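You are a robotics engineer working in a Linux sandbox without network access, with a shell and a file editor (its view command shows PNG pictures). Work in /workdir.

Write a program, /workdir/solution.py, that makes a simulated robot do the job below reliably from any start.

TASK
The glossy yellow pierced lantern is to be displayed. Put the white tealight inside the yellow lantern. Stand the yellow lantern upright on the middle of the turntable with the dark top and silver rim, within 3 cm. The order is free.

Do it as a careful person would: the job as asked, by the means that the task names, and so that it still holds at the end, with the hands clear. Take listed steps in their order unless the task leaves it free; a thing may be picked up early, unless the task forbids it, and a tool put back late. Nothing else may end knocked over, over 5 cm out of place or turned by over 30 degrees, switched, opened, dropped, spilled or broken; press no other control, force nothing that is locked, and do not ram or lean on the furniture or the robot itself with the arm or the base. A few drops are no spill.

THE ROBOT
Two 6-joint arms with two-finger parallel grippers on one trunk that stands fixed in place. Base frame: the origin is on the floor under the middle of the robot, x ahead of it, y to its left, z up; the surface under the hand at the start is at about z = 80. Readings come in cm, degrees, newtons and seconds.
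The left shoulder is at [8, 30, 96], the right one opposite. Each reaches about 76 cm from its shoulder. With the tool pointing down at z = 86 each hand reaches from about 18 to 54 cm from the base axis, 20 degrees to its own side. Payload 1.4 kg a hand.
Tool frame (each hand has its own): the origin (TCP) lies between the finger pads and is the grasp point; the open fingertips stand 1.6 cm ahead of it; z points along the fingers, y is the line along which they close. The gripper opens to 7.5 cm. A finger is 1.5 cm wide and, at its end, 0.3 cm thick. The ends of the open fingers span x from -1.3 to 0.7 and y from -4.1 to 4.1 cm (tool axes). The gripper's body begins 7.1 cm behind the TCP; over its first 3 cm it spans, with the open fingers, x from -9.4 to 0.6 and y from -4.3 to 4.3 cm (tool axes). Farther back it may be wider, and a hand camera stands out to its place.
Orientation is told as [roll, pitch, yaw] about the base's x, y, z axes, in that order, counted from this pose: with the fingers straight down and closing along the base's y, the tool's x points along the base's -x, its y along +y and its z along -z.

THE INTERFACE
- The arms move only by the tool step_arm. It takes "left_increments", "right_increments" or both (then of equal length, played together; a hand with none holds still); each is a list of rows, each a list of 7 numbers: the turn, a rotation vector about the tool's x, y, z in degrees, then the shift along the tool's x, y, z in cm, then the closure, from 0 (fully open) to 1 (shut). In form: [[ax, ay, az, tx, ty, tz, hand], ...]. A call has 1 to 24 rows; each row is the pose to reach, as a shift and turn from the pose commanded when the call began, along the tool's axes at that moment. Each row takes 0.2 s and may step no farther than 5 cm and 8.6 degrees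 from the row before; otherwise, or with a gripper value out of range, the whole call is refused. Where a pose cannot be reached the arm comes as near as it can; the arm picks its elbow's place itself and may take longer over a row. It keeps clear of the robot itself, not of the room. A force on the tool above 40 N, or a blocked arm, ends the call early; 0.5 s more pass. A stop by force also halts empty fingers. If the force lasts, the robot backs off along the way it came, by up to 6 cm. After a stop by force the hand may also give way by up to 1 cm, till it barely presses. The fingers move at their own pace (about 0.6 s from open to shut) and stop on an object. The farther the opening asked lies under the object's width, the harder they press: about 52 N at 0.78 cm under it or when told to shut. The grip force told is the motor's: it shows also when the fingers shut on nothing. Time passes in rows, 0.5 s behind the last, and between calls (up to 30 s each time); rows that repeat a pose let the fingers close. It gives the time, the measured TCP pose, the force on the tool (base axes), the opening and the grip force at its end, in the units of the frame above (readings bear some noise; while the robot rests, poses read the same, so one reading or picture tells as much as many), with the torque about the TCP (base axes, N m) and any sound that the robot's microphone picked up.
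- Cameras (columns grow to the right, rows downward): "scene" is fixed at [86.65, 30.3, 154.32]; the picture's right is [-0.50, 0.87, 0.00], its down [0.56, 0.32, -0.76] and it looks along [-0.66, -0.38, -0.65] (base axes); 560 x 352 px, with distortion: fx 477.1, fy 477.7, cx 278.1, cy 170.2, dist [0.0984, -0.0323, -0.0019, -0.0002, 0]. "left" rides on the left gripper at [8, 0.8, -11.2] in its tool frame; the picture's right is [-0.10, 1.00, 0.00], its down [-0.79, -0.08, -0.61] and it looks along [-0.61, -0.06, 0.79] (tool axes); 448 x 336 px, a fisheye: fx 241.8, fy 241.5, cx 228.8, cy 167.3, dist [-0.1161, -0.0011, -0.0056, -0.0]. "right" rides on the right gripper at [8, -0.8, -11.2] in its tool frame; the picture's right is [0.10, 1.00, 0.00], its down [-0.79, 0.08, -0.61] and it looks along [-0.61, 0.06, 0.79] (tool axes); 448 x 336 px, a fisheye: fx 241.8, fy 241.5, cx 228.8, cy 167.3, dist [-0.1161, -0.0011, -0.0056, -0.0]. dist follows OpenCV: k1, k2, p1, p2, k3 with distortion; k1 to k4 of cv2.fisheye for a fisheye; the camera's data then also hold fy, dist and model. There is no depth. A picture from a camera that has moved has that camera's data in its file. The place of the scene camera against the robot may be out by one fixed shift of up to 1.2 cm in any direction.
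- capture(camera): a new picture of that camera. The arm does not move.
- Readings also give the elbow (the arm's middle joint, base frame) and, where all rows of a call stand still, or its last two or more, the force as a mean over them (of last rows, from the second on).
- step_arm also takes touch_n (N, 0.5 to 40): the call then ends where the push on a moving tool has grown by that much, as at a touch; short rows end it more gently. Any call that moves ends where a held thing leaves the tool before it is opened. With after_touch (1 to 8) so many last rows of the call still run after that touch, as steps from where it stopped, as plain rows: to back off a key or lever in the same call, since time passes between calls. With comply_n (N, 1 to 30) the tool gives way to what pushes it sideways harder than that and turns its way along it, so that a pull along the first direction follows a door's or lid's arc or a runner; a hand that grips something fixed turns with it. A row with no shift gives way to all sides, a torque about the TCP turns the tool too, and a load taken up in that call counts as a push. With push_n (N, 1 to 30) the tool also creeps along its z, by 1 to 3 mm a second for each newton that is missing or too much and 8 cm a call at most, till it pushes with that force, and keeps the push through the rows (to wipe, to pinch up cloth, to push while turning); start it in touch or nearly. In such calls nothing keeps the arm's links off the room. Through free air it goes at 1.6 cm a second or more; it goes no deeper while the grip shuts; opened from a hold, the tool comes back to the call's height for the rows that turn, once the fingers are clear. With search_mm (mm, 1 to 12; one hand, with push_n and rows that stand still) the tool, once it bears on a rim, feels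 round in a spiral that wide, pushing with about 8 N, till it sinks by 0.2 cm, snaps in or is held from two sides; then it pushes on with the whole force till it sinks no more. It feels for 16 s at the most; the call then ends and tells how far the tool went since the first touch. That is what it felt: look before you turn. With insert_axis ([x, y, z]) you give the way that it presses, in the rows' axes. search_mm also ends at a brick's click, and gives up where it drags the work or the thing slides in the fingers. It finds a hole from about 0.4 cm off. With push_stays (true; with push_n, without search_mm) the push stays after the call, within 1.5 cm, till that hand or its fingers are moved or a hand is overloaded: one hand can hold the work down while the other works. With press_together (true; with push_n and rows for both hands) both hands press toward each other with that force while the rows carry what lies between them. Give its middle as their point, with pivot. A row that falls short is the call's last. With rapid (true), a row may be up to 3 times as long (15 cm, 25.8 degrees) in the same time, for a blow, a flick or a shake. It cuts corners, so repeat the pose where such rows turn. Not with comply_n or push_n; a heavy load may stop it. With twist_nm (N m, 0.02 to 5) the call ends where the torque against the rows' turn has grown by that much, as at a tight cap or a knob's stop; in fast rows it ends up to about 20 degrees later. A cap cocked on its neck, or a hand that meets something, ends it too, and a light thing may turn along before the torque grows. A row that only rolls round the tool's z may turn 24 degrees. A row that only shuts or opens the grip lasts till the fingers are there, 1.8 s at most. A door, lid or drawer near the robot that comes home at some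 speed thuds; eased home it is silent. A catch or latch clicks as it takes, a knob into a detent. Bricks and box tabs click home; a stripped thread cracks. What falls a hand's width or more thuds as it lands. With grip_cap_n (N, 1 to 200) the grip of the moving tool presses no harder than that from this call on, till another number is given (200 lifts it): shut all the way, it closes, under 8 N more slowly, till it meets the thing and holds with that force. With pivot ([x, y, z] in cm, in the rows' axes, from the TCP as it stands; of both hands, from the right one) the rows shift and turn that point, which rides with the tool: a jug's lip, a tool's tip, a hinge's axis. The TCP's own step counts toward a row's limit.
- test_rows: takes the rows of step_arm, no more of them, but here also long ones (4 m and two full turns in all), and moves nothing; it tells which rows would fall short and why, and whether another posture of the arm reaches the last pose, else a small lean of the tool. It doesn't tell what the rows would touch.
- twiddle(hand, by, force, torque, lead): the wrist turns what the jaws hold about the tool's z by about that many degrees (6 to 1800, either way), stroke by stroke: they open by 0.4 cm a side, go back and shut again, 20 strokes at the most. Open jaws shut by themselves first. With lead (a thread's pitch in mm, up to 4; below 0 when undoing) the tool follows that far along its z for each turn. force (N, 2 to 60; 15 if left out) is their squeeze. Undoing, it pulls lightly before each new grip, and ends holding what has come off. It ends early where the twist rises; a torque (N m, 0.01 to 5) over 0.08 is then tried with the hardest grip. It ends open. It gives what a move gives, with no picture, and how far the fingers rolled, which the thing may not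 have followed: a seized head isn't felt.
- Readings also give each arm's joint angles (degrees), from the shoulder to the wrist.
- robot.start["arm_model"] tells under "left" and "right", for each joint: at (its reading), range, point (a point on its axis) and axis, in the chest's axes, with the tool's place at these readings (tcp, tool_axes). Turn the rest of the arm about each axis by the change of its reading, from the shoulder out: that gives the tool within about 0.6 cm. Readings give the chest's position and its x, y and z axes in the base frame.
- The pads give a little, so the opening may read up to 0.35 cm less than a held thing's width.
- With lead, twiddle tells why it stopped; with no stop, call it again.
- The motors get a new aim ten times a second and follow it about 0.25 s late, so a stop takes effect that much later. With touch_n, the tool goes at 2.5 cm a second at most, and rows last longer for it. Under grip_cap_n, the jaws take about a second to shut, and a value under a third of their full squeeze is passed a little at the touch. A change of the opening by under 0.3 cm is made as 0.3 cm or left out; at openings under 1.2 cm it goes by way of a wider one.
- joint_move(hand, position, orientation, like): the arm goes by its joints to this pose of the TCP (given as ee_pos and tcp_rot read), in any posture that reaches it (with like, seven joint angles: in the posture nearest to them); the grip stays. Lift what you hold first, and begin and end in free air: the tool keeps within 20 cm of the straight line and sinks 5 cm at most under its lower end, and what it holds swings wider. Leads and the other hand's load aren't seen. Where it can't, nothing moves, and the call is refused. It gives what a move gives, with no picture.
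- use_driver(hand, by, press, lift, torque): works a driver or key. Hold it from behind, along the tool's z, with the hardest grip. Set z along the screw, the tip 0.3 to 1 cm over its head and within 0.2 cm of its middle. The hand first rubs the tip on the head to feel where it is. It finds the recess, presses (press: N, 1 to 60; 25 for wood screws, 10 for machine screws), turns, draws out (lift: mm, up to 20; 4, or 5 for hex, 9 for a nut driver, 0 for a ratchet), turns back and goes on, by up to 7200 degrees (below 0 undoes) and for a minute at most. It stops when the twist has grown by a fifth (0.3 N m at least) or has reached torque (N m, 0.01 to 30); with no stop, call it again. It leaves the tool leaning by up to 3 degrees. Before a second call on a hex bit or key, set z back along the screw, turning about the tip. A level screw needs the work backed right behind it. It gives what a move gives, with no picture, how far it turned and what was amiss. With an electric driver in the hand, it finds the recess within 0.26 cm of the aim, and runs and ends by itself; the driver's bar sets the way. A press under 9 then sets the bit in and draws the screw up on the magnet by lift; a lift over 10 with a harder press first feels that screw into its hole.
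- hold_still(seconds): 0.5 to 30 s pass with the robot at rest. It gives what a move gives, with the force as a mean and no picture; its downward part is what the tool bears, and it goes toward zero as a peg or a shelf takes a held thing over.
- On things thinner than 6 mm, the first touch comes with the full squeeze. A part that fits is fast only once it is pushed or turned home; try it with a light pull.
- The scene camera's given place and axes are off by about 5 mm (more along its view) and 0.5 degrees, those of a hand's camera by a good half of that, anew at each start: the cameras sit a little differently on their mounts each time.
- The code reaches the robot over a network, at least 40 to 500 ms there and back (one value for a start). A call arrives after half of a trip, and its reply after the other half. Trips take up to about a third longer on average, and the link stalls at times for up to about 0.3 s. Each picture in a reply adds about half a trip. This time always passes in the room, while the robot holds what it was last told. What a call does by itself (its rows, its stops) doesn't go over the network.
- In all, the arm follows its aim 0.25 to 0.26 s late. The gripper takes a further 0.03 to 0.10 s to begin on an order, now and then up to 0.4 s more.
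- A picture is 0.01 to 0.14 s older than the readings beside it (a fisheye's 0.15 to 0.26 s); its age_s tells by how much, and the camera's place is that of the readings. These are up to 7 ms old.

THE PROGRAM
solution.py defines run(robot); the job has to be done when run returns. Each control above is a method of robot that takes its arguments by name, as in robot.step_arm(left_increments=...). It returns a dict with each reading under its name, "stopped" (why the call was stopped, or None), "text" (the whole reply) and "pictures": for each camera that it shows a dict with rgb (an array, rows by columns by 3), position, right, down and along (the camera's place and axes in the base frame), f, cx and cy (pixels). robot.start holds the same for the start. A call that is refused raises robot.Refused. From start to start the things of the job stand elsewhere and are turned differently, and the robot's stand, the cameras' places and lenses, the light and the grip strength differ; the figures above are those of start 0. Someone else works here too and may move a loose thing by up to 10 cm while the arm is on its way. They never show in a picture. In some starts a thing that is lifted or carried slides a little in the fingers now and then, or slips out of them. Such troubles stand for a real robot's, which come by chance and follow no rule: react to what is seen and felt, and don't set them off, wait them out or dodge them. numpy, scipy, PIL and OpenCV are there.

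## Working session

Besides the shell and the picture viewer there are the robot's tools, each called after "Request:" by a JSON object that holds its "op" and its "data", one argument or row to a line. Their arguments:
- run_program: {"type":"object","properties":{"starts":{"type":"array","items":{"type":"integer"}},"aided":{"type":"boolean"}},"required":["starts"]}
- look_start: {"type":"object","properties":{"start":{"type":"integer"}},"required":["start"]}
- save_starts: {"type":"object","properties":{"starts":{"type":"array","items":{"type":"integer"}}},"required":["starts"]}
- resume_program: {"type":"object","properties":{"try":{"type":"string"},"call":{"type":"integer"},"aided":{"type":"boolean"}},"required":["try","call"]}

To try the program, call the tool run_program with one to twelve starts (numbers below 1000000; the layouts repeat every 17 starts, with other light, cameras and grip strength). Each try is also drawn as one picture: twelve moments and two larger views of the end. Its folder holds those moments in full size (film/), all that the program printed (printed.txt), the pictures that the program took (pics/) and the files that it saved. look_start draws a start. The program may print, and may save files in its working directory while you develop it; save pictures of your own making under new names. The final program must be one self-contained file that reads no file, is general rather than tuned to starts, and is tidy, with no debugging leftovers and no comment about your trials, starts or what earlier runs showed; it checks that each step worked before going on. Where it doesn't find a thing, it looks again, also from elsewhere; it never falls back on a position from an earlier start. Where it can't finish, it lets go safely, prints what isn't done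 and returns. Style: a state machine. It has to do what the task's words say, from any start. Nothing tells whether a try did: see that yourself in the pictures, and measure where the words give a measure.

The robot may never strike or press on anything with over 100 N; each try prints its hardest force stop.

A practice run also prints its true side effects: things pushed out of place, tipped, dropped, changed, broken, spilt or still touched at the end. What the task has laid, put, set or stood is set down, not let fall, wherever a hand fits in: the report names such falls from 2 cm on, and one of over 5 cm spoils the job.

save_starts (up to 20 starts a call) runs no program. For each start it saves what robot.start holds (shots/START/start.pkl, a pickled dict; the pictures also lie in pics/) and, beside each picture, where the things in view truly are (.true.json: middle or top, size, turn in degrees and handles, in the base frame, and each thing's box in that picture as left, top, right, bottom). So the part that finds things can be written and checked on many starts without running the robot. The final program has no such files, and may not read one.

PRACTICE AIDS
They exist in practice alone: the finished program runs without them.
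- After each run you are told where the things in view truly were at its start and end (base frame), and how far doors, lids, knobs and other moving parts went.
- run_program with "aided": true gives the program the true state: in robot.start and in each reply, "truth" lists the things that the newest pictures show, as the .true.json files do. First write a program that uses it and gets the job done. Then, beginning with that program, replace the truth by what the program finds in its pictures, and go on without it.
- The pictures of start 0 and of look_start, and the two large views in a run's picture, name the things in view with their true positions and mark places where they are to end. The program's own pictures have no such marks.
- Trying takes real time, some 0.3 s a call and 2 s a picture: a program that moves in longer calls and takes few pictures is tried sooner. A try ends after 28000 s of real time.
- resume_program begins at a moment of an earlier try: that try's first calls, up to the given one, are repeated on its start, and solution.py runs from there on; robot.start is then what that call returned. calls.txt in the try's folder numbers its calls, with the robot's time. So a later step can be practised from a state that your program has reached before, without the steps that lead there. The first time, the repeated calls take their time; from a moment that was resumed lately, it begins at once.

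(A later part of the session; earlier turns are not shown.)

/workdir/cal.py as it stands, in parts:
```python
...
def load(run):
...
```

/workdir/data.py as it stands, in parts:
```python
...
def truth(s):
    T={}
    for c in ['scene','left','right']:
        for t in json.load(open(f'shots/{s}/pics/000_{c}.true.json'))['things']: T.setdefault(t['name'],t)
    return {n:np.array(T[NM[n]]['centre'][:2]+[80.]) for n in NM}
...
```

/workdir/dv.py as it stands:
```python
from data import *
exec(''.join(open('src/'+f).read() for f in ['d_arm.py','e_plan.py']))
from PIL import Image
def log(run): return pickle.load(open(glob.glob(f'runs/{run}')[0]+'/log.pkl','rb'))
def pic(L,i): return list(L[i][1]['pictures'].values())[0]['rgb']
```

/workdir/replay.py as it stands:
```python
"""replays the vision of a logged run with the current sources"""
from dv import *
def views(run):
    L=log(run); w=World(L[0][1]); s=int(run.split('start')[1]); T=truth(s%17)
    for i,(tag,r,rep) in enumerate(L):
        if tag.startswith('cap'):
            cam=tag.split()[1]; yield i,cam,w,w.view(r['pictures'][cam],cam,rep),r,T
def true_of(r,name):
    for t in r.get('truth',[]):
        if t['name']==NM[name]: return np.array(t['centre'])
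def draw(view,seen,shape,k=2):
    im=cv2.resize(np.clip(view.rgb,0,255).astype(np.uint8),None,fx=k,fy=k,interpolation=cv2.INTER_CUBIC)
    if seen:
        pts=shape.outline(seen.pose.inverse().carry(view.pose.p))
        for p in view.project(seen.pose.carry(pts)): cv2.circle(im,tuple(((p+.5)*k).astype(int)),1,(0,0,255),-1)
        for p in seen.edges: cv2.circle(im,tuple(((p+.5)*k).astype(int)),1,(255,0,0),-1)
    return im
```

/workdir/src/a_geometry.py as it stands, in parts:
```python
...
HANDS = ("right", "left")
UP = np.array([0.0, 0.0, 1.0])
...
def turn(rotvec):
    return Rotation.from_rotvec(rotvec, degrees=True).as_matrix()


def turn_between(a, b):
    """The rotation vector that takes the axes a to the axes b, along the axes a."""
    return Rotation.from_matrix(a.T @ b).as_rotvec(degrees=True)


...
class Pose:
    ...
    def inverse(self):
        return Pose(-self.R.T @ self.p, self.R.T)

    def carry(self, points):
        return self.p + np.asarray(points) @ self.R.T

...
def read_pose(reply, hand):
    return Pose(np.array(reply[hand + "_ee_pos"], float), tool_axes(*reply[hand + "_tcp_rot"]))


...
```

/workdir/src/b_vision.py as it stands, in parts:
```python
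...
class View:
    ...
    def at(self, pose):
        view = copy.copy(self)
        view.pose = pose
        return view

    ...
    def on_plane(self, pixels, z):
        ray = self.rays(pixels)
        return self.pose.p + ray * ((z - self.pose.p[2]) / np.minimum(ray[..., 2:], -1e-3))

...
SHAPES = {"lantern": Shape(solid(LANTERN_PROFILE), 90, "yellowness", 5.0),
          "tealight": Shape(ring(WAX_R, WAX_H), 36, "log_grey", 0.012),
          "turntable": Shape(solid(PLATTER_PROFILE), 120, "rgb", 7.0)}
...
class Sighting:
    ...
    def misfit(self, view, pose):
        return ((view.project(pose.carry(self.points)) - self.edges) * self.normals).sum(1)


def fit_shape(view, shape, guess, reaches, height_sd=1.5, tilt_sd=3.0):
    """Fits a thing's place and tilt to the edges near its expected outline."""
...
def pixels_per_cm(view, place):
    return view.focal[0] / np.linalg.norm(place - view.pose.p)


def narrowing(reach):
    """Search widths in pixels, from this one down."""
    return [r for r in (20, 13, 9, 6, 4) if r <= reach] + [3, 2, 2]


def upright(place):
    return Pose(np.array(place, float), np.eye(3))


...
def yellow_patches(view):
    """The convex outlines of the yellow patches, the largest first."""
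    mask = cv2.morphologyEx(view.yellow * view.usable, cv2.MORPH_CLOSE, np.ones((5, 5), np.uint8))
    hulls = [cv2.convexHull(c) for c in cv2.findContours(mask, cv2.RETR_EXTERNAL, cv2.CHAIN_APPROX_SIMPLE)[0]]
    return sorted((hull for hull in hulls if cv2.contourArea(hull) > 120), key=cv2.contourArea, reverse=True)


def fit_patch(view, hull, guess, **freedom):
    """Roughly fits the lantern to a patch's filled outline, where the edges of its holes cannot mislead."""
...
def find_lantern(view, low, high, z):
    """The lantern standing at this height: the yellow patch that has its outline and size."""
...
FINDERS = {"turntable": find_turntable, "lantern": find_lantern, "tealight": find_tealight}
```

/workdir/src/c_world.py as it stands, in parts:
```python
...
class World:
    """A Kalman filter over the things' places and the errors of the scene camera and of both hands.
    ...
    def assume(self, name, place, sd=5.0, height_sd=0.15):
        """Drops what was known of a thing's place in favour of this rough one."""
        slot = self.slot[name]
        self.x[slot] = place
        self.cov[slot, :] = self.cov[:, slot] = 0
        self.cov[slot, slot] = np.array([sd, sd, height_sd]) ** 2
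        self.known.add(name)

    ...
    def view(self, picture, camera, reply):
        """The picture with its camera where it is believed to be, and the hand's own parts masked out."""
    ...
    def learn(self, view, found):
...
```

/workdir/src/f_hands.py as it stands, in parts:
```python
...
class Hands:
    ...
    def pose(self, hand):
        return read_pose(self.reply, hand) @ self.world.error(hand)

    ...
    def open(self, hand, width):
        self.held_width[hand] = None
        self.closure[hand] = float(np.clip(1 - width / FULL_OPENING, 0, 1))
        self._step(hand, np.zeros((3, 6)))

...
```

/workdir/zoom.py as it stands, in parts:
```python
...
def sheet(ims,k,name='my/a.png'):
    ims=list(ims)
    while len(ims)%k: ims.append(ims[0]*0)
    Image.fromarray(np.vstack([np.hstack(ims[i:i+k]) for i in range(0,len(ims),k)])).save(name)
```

View /workdir/my/a.png

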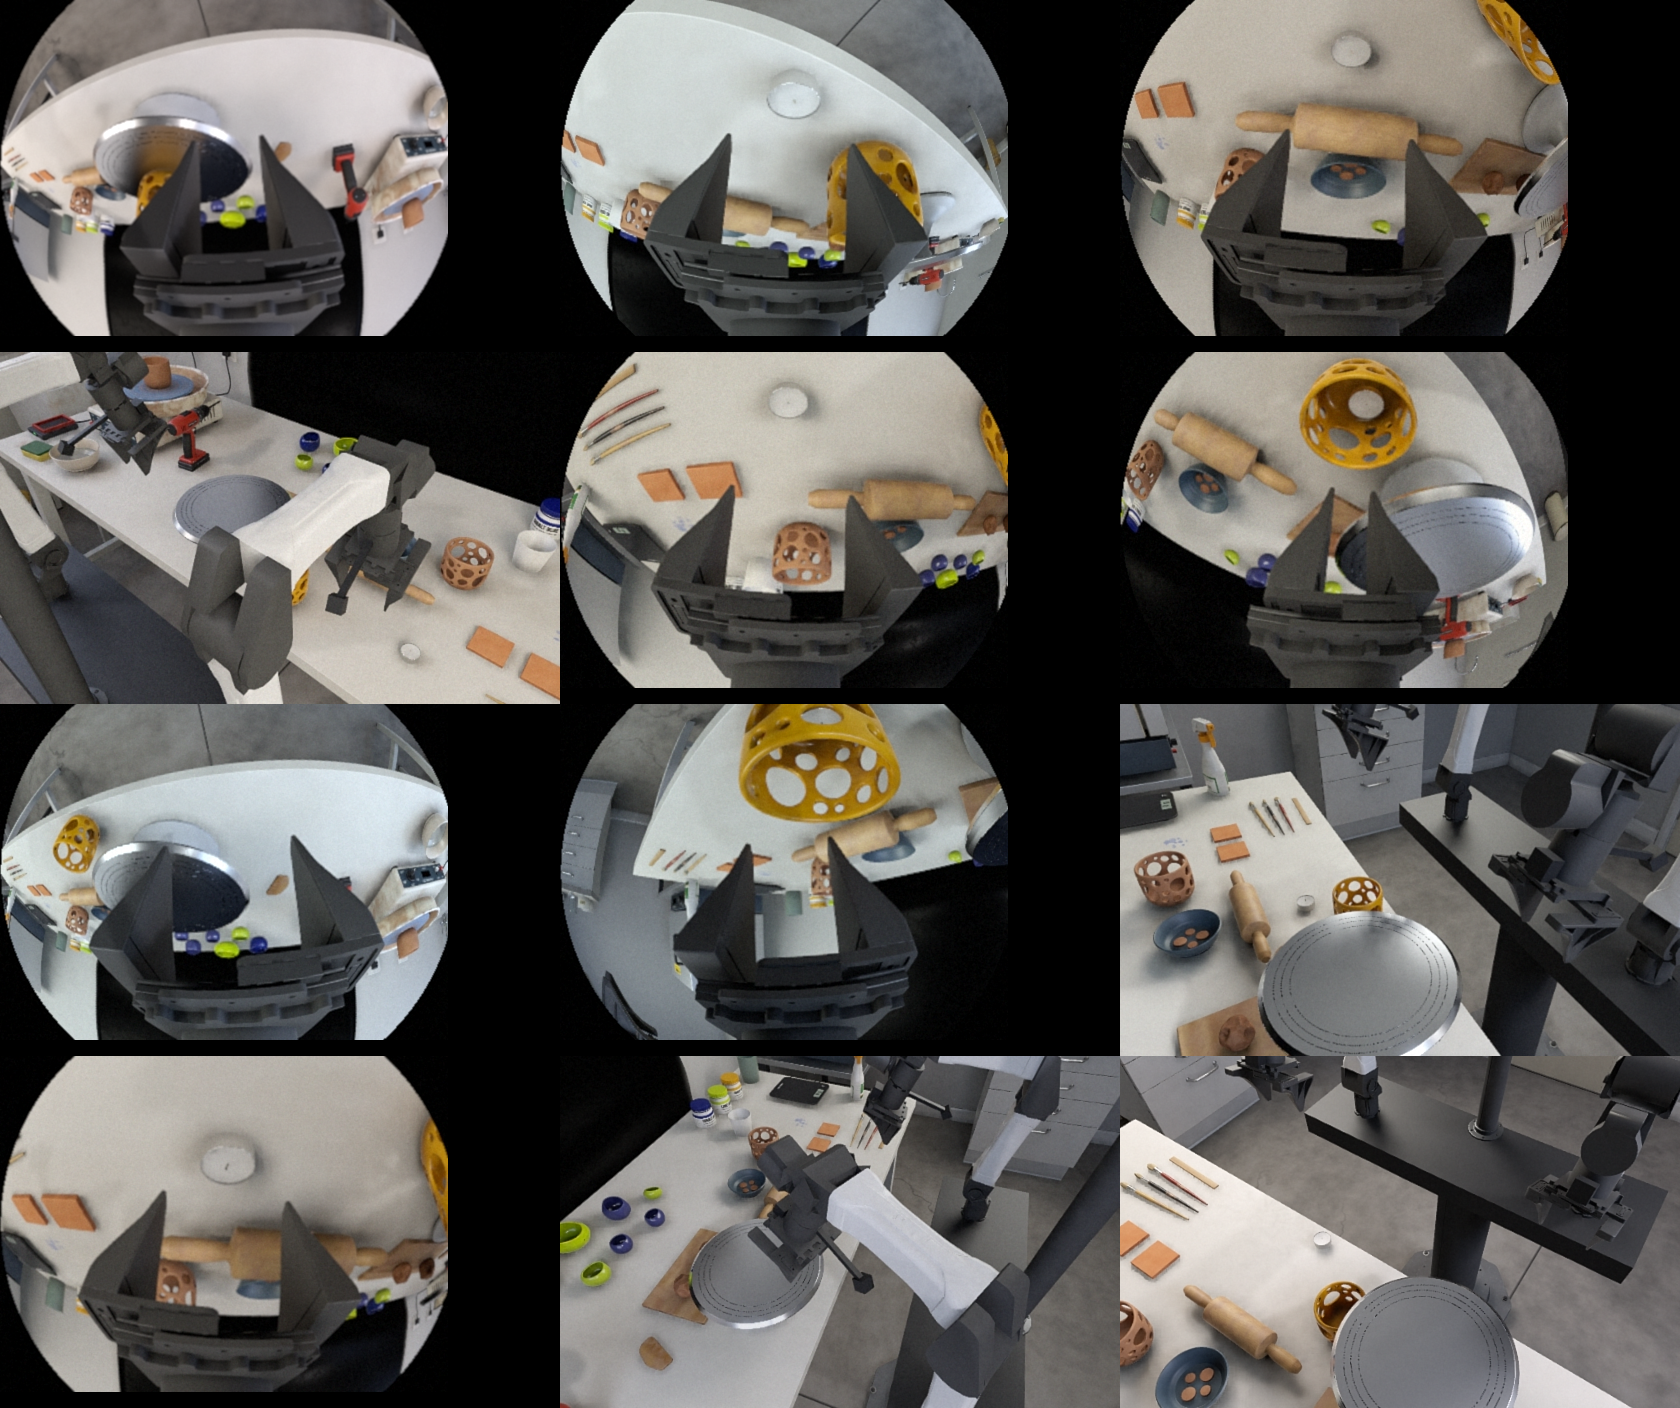

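```bash
cd /workdir && cat > t4.py <<'E'
from replay import *
L=log('009_start5'); w=World(L[0][1]); tag,r,rep=L[65]; v=w.view(r['pictures']['left'],'left',rep)
c=true_of(r,'lantern')
for hull in yellow_patches(v):
    m=cv2.moments(hull); mid=v.on_plane(np.array([m['m10'],m['m01']])/m['m00'],84.45); print(m['m00'],mid,pixels_per_cm(v,mid))
    p=fit_patch(v,hull,upright([*mid[:2],80]),height_sd=.1,tilt_sd=.1); print(p.p)
    s=fit_shape(v,SHAPES['lantern'],upright([*p.p[:2],80]),narrowing(15)); print(s.pose.p,s.matched,s.in_view)
im=v.rgb.astype(np.uint8).copy(); im[v.yellow>0]=(255,0,0)
sheet([cv2.resize(im,None,fx=2,fy=2),draw(v,s,SHAPES['lantern'])],2)
print(v.rgb[90:115:3,230])
E
python3 t4.py
cat > t_err.py <<'E'
from replay import *
for run in [d[5:] for a in sys.argv[1:] for d in sorted(glob.glob(f'runs/{a}_*'))]:
    L=log(run); st=L[0][1]; w=World(st); T=truth(int(run.split('start')[1])%17); print(run); last={}
    for i,(tag,r,rep) in enumerate(L):
        if not tag.startswith('cap') or 'scene' in tag: continue
        cam=tag.split()[1]; c=true_of(r,'lantern')
        if c is None or rep[cam+'_gripper_width']<2: continue
        v=w.view(r['pictures'][cam],cam,rep); foot=np.array([*c[:2],c[2]-4.5])
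        s=find_lantern(v,c[:2]-14,c[:2]+14,foot[2])
        if not s or s.matched<.8*s.in_view or s.in_view<.6: continue
        s=fit_shape(v,SHAPES['lantern'],s.pose,[3,2,2,2],height_sd=5,tilt_sd=8)
        P=read_pose(rep,cam); d=np.linalg.norm(v.pose.p-c)
        off=s.pose.carry([0,0,4.5])-c
        if d<30 and (cam not in last or np.linalg.norm(off-last[cam])>.3): print('  ',i,cam[0],'d%.0f'%d,P.p.round(0),np.round(rep[cam+'_tcp_rot']),'off',off,'tilt',turn_between(np.eye(3),s.pose.R)[:2].round(1)); last[cam]=off
E
python3 t_err.py 008 009
```

```text
15914.0 [ 50.28 -14.32  84.45] 10.189183388607658
[ 45.59 -10.25  82.13]
[ 45.93 -10.09  80.34] 0.18888888888888888 0.6777777777777778
[[180.76 185.56 181.69]
 [180.06 185.63 181.77]
 [183.28 189.83 186.74]
 [181.98 188.25 184.14]
 [153.92 134.33  96.19]
 [135.53  98.31   3.47]
 [136.93  99.52   1.08]
 [136.89 100.82   8.89]
 [140.83 113.39  41.72]]
008_start0
   10 r d28 [ 33. -30.  93.] [ -1. -18.   3.] off [-1.3  -0.16 -0.75] tilt [-0.9  0.2]
   20 r d22 [ 36. -15.  96.] [ -2. -19.  32.] off [ 0.17 -0.34 -0.14] tilt [-1.5 -0.4]
   40 l d20 [ 32. -17.  96.] [ -7. -37. -63.] off [-1.15 -1.89  1.11] tilt [-4.1  0.1]
   73 l d19 [ 45.   6. 106.] [ -8. -37. -18.] off [-0.25 -1.18  0.7 ] tilt [-3.9 -2.7]
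   76 l d27 [ 43.  11. 113.] [ -3. -30. -20.] off [ 0.54 -1.2   1.14] tilt [-3.5 -2. ]
008_start1
   12 r d29 [ 44. -18.  86.] [ -2. -31.  20.] off [-0.21  0.17 -0.71] tilt [-0.2 -0.5]
   20 r d19 [ 59. -11.  96.] [ -2. -35.  22.] off [ 0.23 -0.28 -0.21] tilt [-1.7  0.3]
   34 r d27 [ 53. -12. 100.] [ -2. -27.  22.] off [-0.2  -0.37 -0.2 ] tilt [-1.5  1.1]
   43 r d20 [57. -7. 95.] [  2. -34.  20.] off [ 0.32 -0.15 -0.14] tilt [-2. -0.]
   78 l d17 [ 45. -13.  95.] [ -6. -45. -41.] off [ 0.   -0.99  0.53] tilt [-2.4 -0.8]
   111 l d15 [ 58.  10. 105.] [ -8. -47. -13.] off [ 0.33 -0.26  0.28] tilt [-1.3 -3.5]
008_start3
   10 r d27 [ 48. -28.  94.] [ -1. -20.   1.] off [0.59 0.04 0.1 ] tilt [ 0.3 -2.7]
   13 r d23 [ 48. -28.  87.] [ -1. -21.   1.] off [0.3  0.14 0.06] tilt [ 0.7 -3.2]
   21 r d23 [ 46. -11.  97.] [ -1. -22.  24.] off [0.39 0.95 0.29] tilt [ 1.2 -1.9]
   41 l d18 [ 43. -15.  96.] [ -2. -46. -59.] off [ 0.44 -1.3   1.13] tilt [-1.6 -3. ]
   73 l d17 [ 52.  10. 107.] [ -3. -49. -18.] off [ 0.53 -0.22  0.74] tilt [ 0.5 -3.9]
008_start8
   11 r d19 [59. -2. 95.] [ -3. -42.  17.] off [0.46 1.63 1.27] tilt [ 3.7 -3. ]
   52 r d28 [ 43. -15.  94.] [  0. -26.  18.] off [0.98 0.51 1.2 ] tilt [ 1.4 -3.2]
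   54 r d25 [ 43. -15.  87.] [  1. -26.  18.] off [0.78 0.46 0.93] tilt [ 3.5 -4. ]
   62 r d22 [48. -2. 97.] [  1. -27.  29.] off [0.01 1.55 0.57] tilt [ 2.  -0.6]
   65 r d18 [48. -2. 92.] [  1. -26.  29.] off [-0.12  1.13  0.71] tilt [ 2.4 -2.7]
   75 r d25 [47. -2. 99.] [  1. -23.  28.] off [0.19 1.41 0.7 ] tilt [ 2. -2.]
   84 l d18 [46. -8. 94.] [ -4. -40. -37.] off [ 0.12  0.48 -0.47] tilt [1.1 0.7]
   114 l d17 [ 55.  16. 104.] [ -4. -40. -24.] off [-0.02  0.27 -0.76] tilt [ 0.8 -0.9]
009_start10
   8 r d22 [ 44. -13.  95.] [ -3. -20.  -4.] off [-0.23  0.15 -0.09] tilt [0.8 1. ]
   75 l d17 [ 39. -15.  93.] [ -4. -40. -49.] off [ 0.76  1.46 -0.67] tilt [3.4 0.8]
009_start12
   9 l d17 [53. -2. 95.] [ -3. -39. -22.] off [ 0.21 -1.22  0.72] tilt [-1.3 -2.1]
   67 l d19 [43. -3. 92.] [ -4. -21. -46.] off [-0.04 -1.02  0.57] tilt [-1.5 -1.9]
   103 r d22 [44. -0. 97.] [  3. -26.  32.] off [-0.45  1.48  0.62] tilt [ 5.2 -0.8]
   105 r d19 [44.  0. 93.] [  4. -26.  33.] off [-0.59  1.19  0.49] tilt [ 4.2 -0.1]
   115 r d25 [42.  0. 99.] [  4. -22.  33.] off [-0.61  1.51  0.47] tilt [ 4.4 -0.4]
   122 l d18 [43. -5. 96.] [ -6. -46. -31.] off [-0.05 -1.27  0.97] tilt [-2.4 -2. ]
009_start15
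   26 r d23 [41. -6. 97.] [ -2. -24.  70.] off [0.64 1.69 0.67] tilt [ 2.2 -5.1]
   28 r d19 [41. -5. 93.] [ -3. -25.  70.] off [0.29 1.6  0.62] tilt [ 2.6 -5.4]
   37 r d24 [42. -4. 98.] [ -3. -20.  35.] off [0.58 1.84 0.59] tilt [ 2.1 -4.2]
   45 l d21 [37. -9. 94.] [ -4. -22. -46.] off [ 0.06 -0.87  0.57] tilt [-0.7 -2. ]
   99 l d20 [ 45.  11. 106.] [ -3. -25. -21.] off [ 0.46 -0.21  0.33] tilt [-0.  -1.9]
009_start2
   17 r d23 [ 48. -20.  95.] [ -1. -17.  16.] off [-0.33 -0.24 -0.4 ] tilt [-0.9  2.4]
009_start4
   7 r d24 [ 56. -16.  93.] [  1. -32.  61.] off [0.22 0.51 0.14] tilt [0.6 0.1]
   17 r d21 [45. -9. 97.] [ -0. -33.  26.] off [0.11 0.69 0.57] tilt [ 1.1 -1.2]
   37 l d18 [ 43. -14.  95.] [ -6. -45. -42.] off [-0.   -0.81  0.49] tilt [-1.6 -1. ]
009_start5
   7 r d26 [ 53. -20.  93.] [  1. -21.  10.] off [-0.5  -0.34  0.12] tilt [-0.4  3.7]
   17 r d22 [45. -4. 95.] [  1. -20.  33.] off [-0.48 -0.74 -0.37] tilt [-0.9  3.1]
009_start6
   7 r d25 [ 50. -19.  92.] [  0. -20.  48.] off [-0.4  -0.33 -0.42] tilt [-0.1  1.5]
   25 r d22 [43. -8. 96.] [ -0. -18.  31.] off [-0.07 -0.69 -0.42] tilt [-1.5  2.1]
   45 l d18 [ 40. -12.  95.] [ -1. -38. -55.] off [ 0.62 -0.3   0.3 ] tilt [ 1.  -1.7]
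   79 l d17 [ 52.  11. 107.] [ -1. -42. -20.] off [0.45 0.33 0.12] tilt [ 2.3 -2.2]
009_start7
   7 r d29 [ 40. -19.  93.] [  1. -17.  42.] off [-0.02 -0.52 -0.78] tilt [2.1 2.3]
   17 r d22 [45. -7. 96.] [  2. -17.  26.] off [-0.65 -0.45 -0.24] tilt [-0.4  2.6]
   36 l d18 [ 43. -12.  95.] [ -2. -44. -43.] off [ 0.39 -0.02 -0.12] tilt [ 0.2 -0.3]
```

View /workdir/my/a.png

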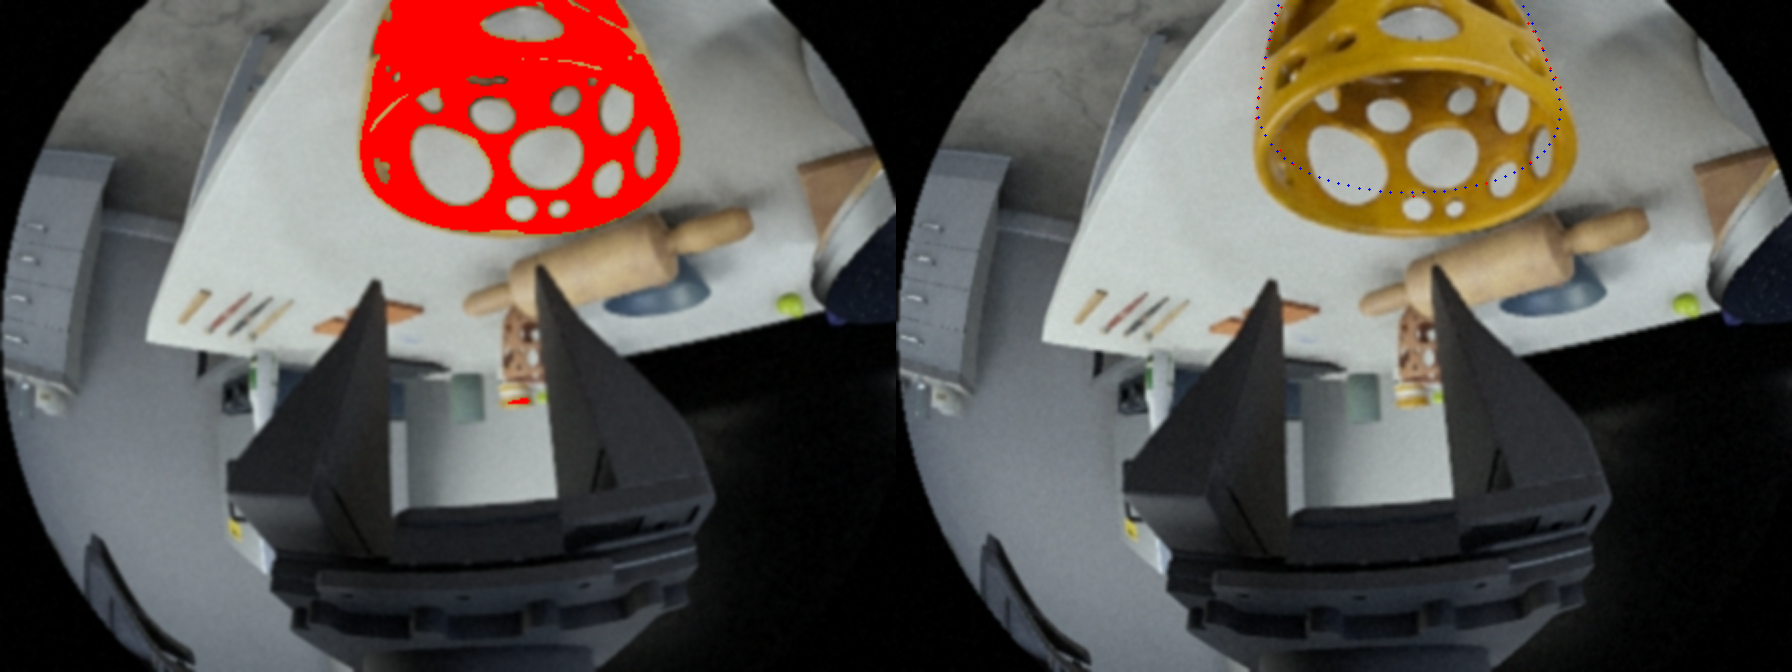

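```bash
cd /workdir && python3 - <<'E'
import pickle
st=pickle.load(open('shots/0/start.pkl','rb'))
import json
print(json.dumps(st['arm_model']['left'],default=lambda o:o.tolist())[:2500]); print([k for k in st])
E
cat > t_coll.py <<'E'
"""collects sightings of hand cameras with the true places"""
from replay import *
from multiprocessing import Pool
def one(run):
    out=[]; L=log(run); st=L[0][1]; w=World(st); T=truth(int(run.split('start')[1])%17); seen_poses=[]
    w.assume('turntable',T['turntable'],sd=.05)
    for i,(tag,r,rep) in enumerate(L):
        if not tag.startswith('cap') or 'scene' in tag: continue
        cam=tag.split()[1]; v=w.view(r['pictures'][cam],cam,rep); c=true_of(r,'lantern'); t=true_of(r,'tealight')
        held=any(rep[h+'_gripper_width']<2.0 for h in HANDS)
        if held: continue
        if any(c0==cam and np.linalg.norm(p-v.read.p)<1.5 for c0,p in seen_poses): continue
        seen_poses.append((cam,v.read.p))
        P={'turntable':T['turntable']}
        if c is not None: P['lantern']=np.array([*c[:2],80. if c[2]<90 else 92.5])
        if t is not None and abs(t[2]-80.8)<.15: P['tealight']=np.array([*t[:2],80.])
        for n in P: w.assume(n,P[n],sd=.05,height_sd=.05)
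        s=w.slot[cam]; w.cov[s,s]+=np.array([1,1,1,.4,.4,.4])**2
        f={}
        for n in P:
            x=FINDERS[n](v,P[n][:2]-7,P[n][:2]+7,P[n][2])
            if x and x.matched>.8*x.in_view and x.in_view>.6: f[n]=x
        if f: w.learn(v,f)
        v2=copy.copy(v)
        for k in ('rgb','grey','log_grey','yellowness','yellow','tint','usable'): setattr(v2,k,None)
        if f: out.append(dict(run=run,i=i,hand=cam,view=v2,found=f,P=P,q=np.array(rep[cam+'_joint angles']),model=st['arm_model'][cam],chest=(rep.get('chest position'),rep.get('chest axes')),load=rep[cam+'_grip_force']>5))
    return out
if __name__=='__main__':
    runs=[d[5:] for a in sys.argv[1:] for d in sorted(glob.glob(f'runs/{a}_*'))]
    R=sum(Pool(2).map(one,runs),[]); pickle.dump(R,open('my/coll.pkl','wb')); print(len(R))
E
time python3 t_coll.py 007 008 009
```

```text
{"at": [0.32, 7.75, 0.0, 118.19, 53.38, 90.36, -0.26], "range": [[-148.0, 173.0], [-88.0, 118.0], [0.0, 0.0], [2.0, 175.0], [-88.0, 88.0], [2.0, 178.0], [-118.0, 118.0]], "point": [[6.0, 30.0, -4.09], [8.0, 29.99, 0.0], [8.0, 29.99, 0.0], [11.56, 29.97, 26.16], [34.92, 29.83, 16.63], [38.96, 29.81, 9.28], [35.05, 29.86, 5.71]], "axis": [[0.0, 0.0, -1.0], [0.0057, 1.0, 0.0], [0.0, 0.0, 0.0], [0.0057, 1.0, 0.0], [0.0057, 1.0, 0.0], [0.9999, -0.0057, 0.0118], [-0.0118, -0.0062, 0.9999]], "slides": [false, false, false, false, false, false, false], "tcp": [30.8, 29.98, -7.44], "tool_axes": [[-0.9999, 0.0101, -0.0118], [0.01, 0.9999, 0.0063], [0.0118, 0.0062, -0.9999]]}
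['stopped', 'text', 't', 'left_ee_pos', 'left_tcp_rot', 'left_force', 'left_moment', 'left_gripper_width', 'left_grip_force', 'left_joint angles', 'left_elbow', 'right_ee_pos', 'right_tcp_rot', 'right_force', 'right_moment', 'right_gripper_width', 'right_grip_force', 'right_joint angles', 'right_elbow', 'chest position', 'chest axes', 'pictures', 'arm_model']
159
real	0m12.463s
user	0m23.111s
sys	0m0.914s
```

```bash
cd /workdir && cat > t_model.py <<'E'
from replay import *
from scipy.optimize import least_squares
R=pickle.load(open('my/coll.pkl','rb'))
def twists(d):
    """each joint's axis and point in the tool's frame"""
    m=d['model']; A=Pose(np.zeros(3),np.eye(3)); ax=[]; pt=[]
    for j in range(7):
        a=np.array(m['axis'][j]); p=np.array(m['point'][j])
        if not a.any(): continue
        ax.append(A.R@a); pt.append(A.carry(p))
        Rj=turn(a*(d['q'][j]-m['at'][j])); A=A@Pose(p-Rj@p,Rj)
    tool=A@Pose(np.array(m['tcp']),np.array(m['tool_axes']).T)
    inv=tool.inverse(); ax=np.array(ax)@inv.R.T; pt=inv.carry(np.array(pt))
    return np.concatenate([ax,np.radians(1)*np.cross(pt,ax)],1).T, tool
for d in R: d['J'],tool=twists(d)
print(R[0]['J'], tool.p+[0,0,96], d['view'].read.p)
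def resid(d,e):
    v=d['view']; vv=v.at(v.read@Pose(e[3:],turn(e[:3]))@v.mount)
    return np.concatenate([s.misfit(vv,upright(d['P'][n]))/pixels_per_cm(vv,d['P'][n]+4*UP)/np.sqrt(len(s.points)) for n,s in d['found'].items()])
groups={}
for d in R: groups.setdefault((d['run'],d['hand']),[]).append(d)
for name,f,sd in (('const',lambda d,x:x,[3,3,3,1.5,1.5,1.5]),
                  ('joints',lambda d,x:d['J']@x,[3]*6),
                  ('joints+const',lambda d,x:d['J']@x[:6]+x[6:],[3]*6+[.4]*3+[.2]*3)):
    rms=[]; X=[]
    for k,G in groups.items():
        if len(G)<3: continue
        sd=np.array(sd,float)
        r=least_squares(lambda x:np.concatenate([resid(d,f(d,x))/.15 for d in G]+[x/sd]),np.zeros(len(sd)))
        per=[np.sqrt((resid(d,f(d,r.x))**2).sum()/len(d['found'])) for d in G]
        rms+=per; X.append(r.x)
        print(name,k,len(G),r.x,'max %.2f'%max(per))
    print(name,'rms',np.sqrt(np.mean(np.square(rms))),np.percentile(rms,[50,90,100]),'sd',np.sqrt(np.mean(np.square(X),0)))
    if name=='const': print(np.corrcoef(np.array(X).T))
E
python3 t_model.py
```

```text
[[-0.37 -0.09 -0.09 -0.09  1.   -0.  ]
 [-0.    1.    1.    1.    0.09  0.  ]
 [-0.93  0.03  0.03  0.03 -0.    1.  ]
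 [-0.04 -0.    0.45  0.42  0.03 -0.  ]
 [ 0.45 -0.02  0.03  0.04 -0.29  0.08]
 [ 0.01  0.45  0.36 -0.08 -0.01 -0.  ]] [ 43.15 -11.77  94.54] [ 43.18 -11.74  94.53]
const ('007_start3', 'right') 7 [-1.54  1.76 -1.07  0.2  -0.68  0.64] max 0.53
const ('007_start3', 'left') 3 [ 0.52  0.02 -3.14  1.56  0.47 -0.15] max 0.11
const ('007_start9', 'right') 7 [-0.04  4.5  -4.91  0.18 -1.04  0.97] max 0.70
const ('007_start9', 'left') 4 [0.5  0.12 0.93 0.59 0.5  0.05] max 0.32
const ('008_start0', 'right') 6 [-0.25 -1.17  4.27 -0.    0.06 -0.24] max 0.13
const ('008_start0', 'left') 5 [1.14 1.12 3.3  1.24 1.42 0.3 ] max 0.39
const ('008_start1', 'right') 8 [-0.47 -1.19  2.26  0.   -0.   -0.4 ] max 0.13
const ('008_start1', 'left') 4 [-1.51  0.4  -0.57  0.64  0.49  0.13] max 0.30
const ('008_start3', 'right') 6 [-2.22  0.02 -2.07  0.63 -0.75  1.74] max 1.74
const ('008_start3', 'left') 4 [ 0.63 -0.31 -2.56  1.26  0.55 -0.03] max 0.28
const ('008_start8', 'right') 8 [-2.89  1.87 -4.05  0.48 -1.19  0.98] max 0.39
const ('008_start8', 'left') 3 [-0.53 -0.71 -0.93 -0.47 -0.41 -0.35] max 0.16
const ('009_start10', 'right') 8 [ 0.82 -0.45  0.1  -0.02 -0.05 -0.21] max 0.10
const ('009_start12', 'right') 6 [ 0.75  1.52 -4.46  0.2  -0.92  0.43] max 0.21
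const ('009_start12', 'left') 11 [2.36 1.16 1.04 0.98 1.18 0.36] max 0.58
const ('009_start15', 'right') 8 [-2.2   3.77 -0.12  0.73 -0.41  0.11] max 0.90
const ('009_start15', 'left') 7 [ 1.47 -0.46 -2.49  0.56  0.61  0.08] max 0.40
const ('009_start2', 'right') 10 [-0.85 -2.5   0.51 -0.15  0.03 -0.25] max 0.24
const ('009_start4', 'right') 6 [-2.15  1.22 -2.58  0.14 -0.47  0.42] max 0.33
const ('009_start4', 'left') 4 [-0.17 -0.15 -0.2   0.51  0.57  0.13] max 0.19
const ('009_start5', 'right') 7 [ 1.47 -3.54 -0.   -0.12  0.63 -0.47] max 0.18
const ('009_start6', 'right') 9 [ 0.07 -2.82  1.23 -0.06  0.23 -0.21] max 0.24
const ('009_start6', 'left') 4 [ 0.13 -1.13 -3.94  0.3   0.07 -0.17] max 0.12
const ('009_start7', 'right') 6 [ 0.01 -2.86 -3.76 -0.26  0.22 -0.2 ] max 0.26
const rms 0.2912197547086524 [0.17 0.39 1.74] sd [1.32 1.91 2.61 0.63 0.66 0.53]
[[ 1.   -0.3   0.18  0.17  0.68 -0.44]
 [-0.3   1.   -0.28  0.39 -0.41  0.62]
 [ 0.18 -0.28  1.   -0.04  0.52 -0.39]
 [ 0.17  0.39 -0.04  1.    0.41  0.27]
 [ 0.68 -0.41  0.52  0.41  1.   -0.5 ]
 [-0.44  0.62 -0.39  0.27 -0.5   1.  ]]
joints ('007_start3', 'right') 7 [-0.88  1.75 -2.45  2.94 -0.78 -1.57] max 0.25
joints ('007_start3', 'left') 3 [-1.41  0.25  0.69  1.02 -1.2   2.15] max 0.11
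joints ('007_start9', 'right') 7 [-0.59  2.63 -2.49  3.49  0.59 -5.01] max 0.68
joints ('007_start9', 'left') 4 [-0.69  0.4   0.52 -0.26 -0.64 -1.62] max 0.25
joints ('008_start0', 'right') 6 [-0.82 -0.96  0.69 -0.77 -0.71  3.62] max 0.15
joints ('008_start0', 'left') 5 [-1.49  1.    0.34  1.11 -1.21 -4.73] max 0.35
joints ('008_start1', 'right') 8 [-0.58 -0.18 -0.05 -0.33 -0.95  2.28] max 0.17
joints ('008_start1', 'left') 4 [-0.17 -0.02  0.88  0.02  1.24  0.67] max 0.29
joints ('008_start3', 'right') 6 [-1.09  6.87 -7.71  5.65 -1.63 -3.51] max 1.42
joints ('008_start3', 'left') 4 [-1.14  1.02 -0.52  1.49 -0.98  2.01] max 0.20
joints ('008_start8', 'right') 8 [-1.14  1.48 -1.64  2.48 -1.56 -5.01] max 0.22
joints ('008_start8', 'left') 3 [ 0.46 -0.52 -0.03 -0.36  0.43  0.92] max 0.14
joints ('009_start10', 'right') 8 [ 0.07 -0.53  0.33 -0.19  0.63  0.43] max 0.12
joints ('009_start12', 'right') 6 [-0.    0.5  -0.12  0.75  1.38 -4.77] max 0.24
joints ('009_start12', 'left') 11 [-1.57 -0.02  0.97  0.94 -2.09 -1.5 ] max 0.69
joints ('009_start15', 'right') 8 [-1.06  3.06 -3.81  4.89 -1.48 -1.49] max 0.69
joints ('009_start15', 'left') 7 [-1.57  0.1   0.54  0.15 -1.66  2.16] max 0.24
joints ('009_start2', 'right') 10 [-0.53 -0.71  0.68 -1.77 -1.29 -0.14] max 0.28
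joints ('009_start4', 'right') 6 [-0.86  0.79 -0.86  1.41 -1.65 -3.31] max 0.22
joints ('009_start4', 'left') 4 [-0.55  0.56 -0.01  0.26  0.07 -0.08] max 0.12
joints ('009_start5', 'right') 7 [ 0.47  0.11 -0.19 -1.74  0.15  0.39] max 0.36
joints ('009_start6', 'right') 9 [-0.18 -1.13  1.75 -2.62 -0.78  1.33] max 0.30
joints ('009_start6', 'left') 4 [-0.63  0.13 -0.13  0.23 -0.44  3.97] max 0.12
joints ('009_start7', 'right') 6 [ 0.33 -0.84  0.92 -2.13 -0.72 -3.37] max 0.21
joints rms 0.2685424965519136 [0.15 0.36 1.42] sd [0.89 1.78 2.02 2.13 1.13 2.82]
joints+const ('007_start3', 'right') 7 [-1.12  1.61 -1.99  2.59 -1.03 -1.73  0.09  0.24 -0.06 -0.15  0.1  -0.01] max 0.23
joints+const ('007_start3', 'left') 3 [-1.39  0.28  0.68  0.98 -1.15  2.1   0.02 -0.01 -0.03  0.01 -0.01 -0.02] max 0.11
joints+const ('007_start9', 'right') 7 [-1.    1.91 -1.48  2.93  0.32 -5.29  0.19  0.6  -0.18 -0.29  0.27  0.16] max 0.65
joints+const ('007_start9', 'left') 4 [-0.7   0.47  0.49 -0.39 -0.53 -1.64 -0.01  0.04  0.05  0.06 -0.08 -0.08] max 0.23
joints+const ('008_start0', 'right') 6 [-0.77 -0.73  0.52 -0.71 -0.67  3.58 -0.   -0.1   0.07  0.05 -0.01 -0.05] max 0.14
joints+const ('008_start0', 'left') 5 [-1.59  1.11  0.21  0.97 -1.23 -4.69 -0.06  0.19  0.12  0.1  -0.1  -0.07] max 0.33
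joints+const ('008_start1', 'right') 8 [-0.52 -0.06 -0.16 -0.31 -0.82  2.19  0.05 -0.26  0.03  0.11  0.02 -0.16] max 0.15
joints+const ('008_start1', 'left') 4 [-0.19  0.01  0.87  0.    1.21  0.63 -0.04  0.01 -0.01 -0.01 -0.02 -0.02] max 0.29
joints+const ('008_start3', 'right') 6 [-0.66  7.59 -9.38  6.8  -1.13 -3.12  0.04 -0.75 -0.    0.49 -0.17 -0.07] max 1.33
joints+const ('008_start3', 'left') 4 [-1.15  1.09 -0.52  1.35 -0.94  1.92  0.    0.04 -0.02  0.03 -0.05 -0.07] max 0.19
joints+const ('008_start8', 'right') 8 [-1.2   1.48 -1.44  2.3  -1.64 -4.89 -0.06  0.3  -0.09 -0.14  0.02  0.  ] max 0.19
joints+const ('008_start8', 'left') 3 [ 0.46 -0.47 -0.06 -0.39  0.41  0.87 -0.02  0.01 -0.02  0.02  0.   -0.03] max 0.13
joints+const ('009_start10', 'right') 8 [ 0.11 -0.31  0.08  0.02  0.7   0.42  0.   -0.24  0.01  0.03  0.   -0.03] max 0.10
joints+const ('009_start12', 'right') 6 [-0.07  0.41  0.    0.73  1.28 -4.63 -0.02  0.13 -0.08 -0.08 -0.    0.05] max 0.23
joints+const ('009_start12', 'left') 11 [-1.56 -0.04  0.78  1.05 -2.06 -1.48  0.08  0.05  0.02  0.08  0.03  0.11] max 0.67
joints+const ('009_start15', 'right') 8 [-1.25  2.56 -3.42  4.01 -1.37 -1.39 -0.22  0.9  -0.09  0.28  0.21  0.07] max 0.68
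joints+const ('009_start15', 'left') 7 [-1.57  0.18  0.57  0.08 -1.62  2.05 -0.07 -0.1  -0.02  0.01 -0.04 -0.07] max 0.23
joints+const ('009_start2', 'right') 10 [-0.34 -0.17 -0.03 -1.48 -1.09  0.08 -0.03 -0.42  0.02  0.31 -0.06 -0.13] max 0.20
joints+const ('009_start4', 'right') 6 [-0.95  0.71 -0.47  1.27 -1.97 -3.38  0.06 -0.01 -0.04 -0.22 -0.07  0.09] max 0.17
joints+const ('009_start4', 'left') 4 [-0.51  0.58  0.04  0.2   0.12 -0.08 -0.01 -0.06 -0.    0.02  0.01 -0.07] max 0.12
joints+const ('009_start5', 'right') 7 [ 0.61  0.33 -0.61 -1.55  0.29  0.36  0.13 -0.57  0.02  0.31 -0.06 -0.18] max 0.24
joints+const ('009_start6', 'right') 9 [-0.07 -0.39  0.47 -1.69 -0.37  1.39 -0.   -0.64 -0.01  0.29  0.1  -0.18] max 0.25
joints+const ('009_start6', 'left') 4 [-0.62  0.18 -0.14  0.2  -0.41  3.88  0.   -0.02 -0.07 -0.   -0.01 -0.04] max 0.12
joints+const ('009_start7', 'right') 6 [ 0.48 -0.71  0.67 -2.01 -0.59 -3.33  0.01 -0.3  -0.04  0.15 -0.06 -0.03] max 0.18
joints+const rms 0.24329302550986162 [0.14 0.33 1.33] sd [0.92 1.8  2.16 2.06 1.09 2.78 0.08 0.36 0.06 0.19 0.09 0.09]
```

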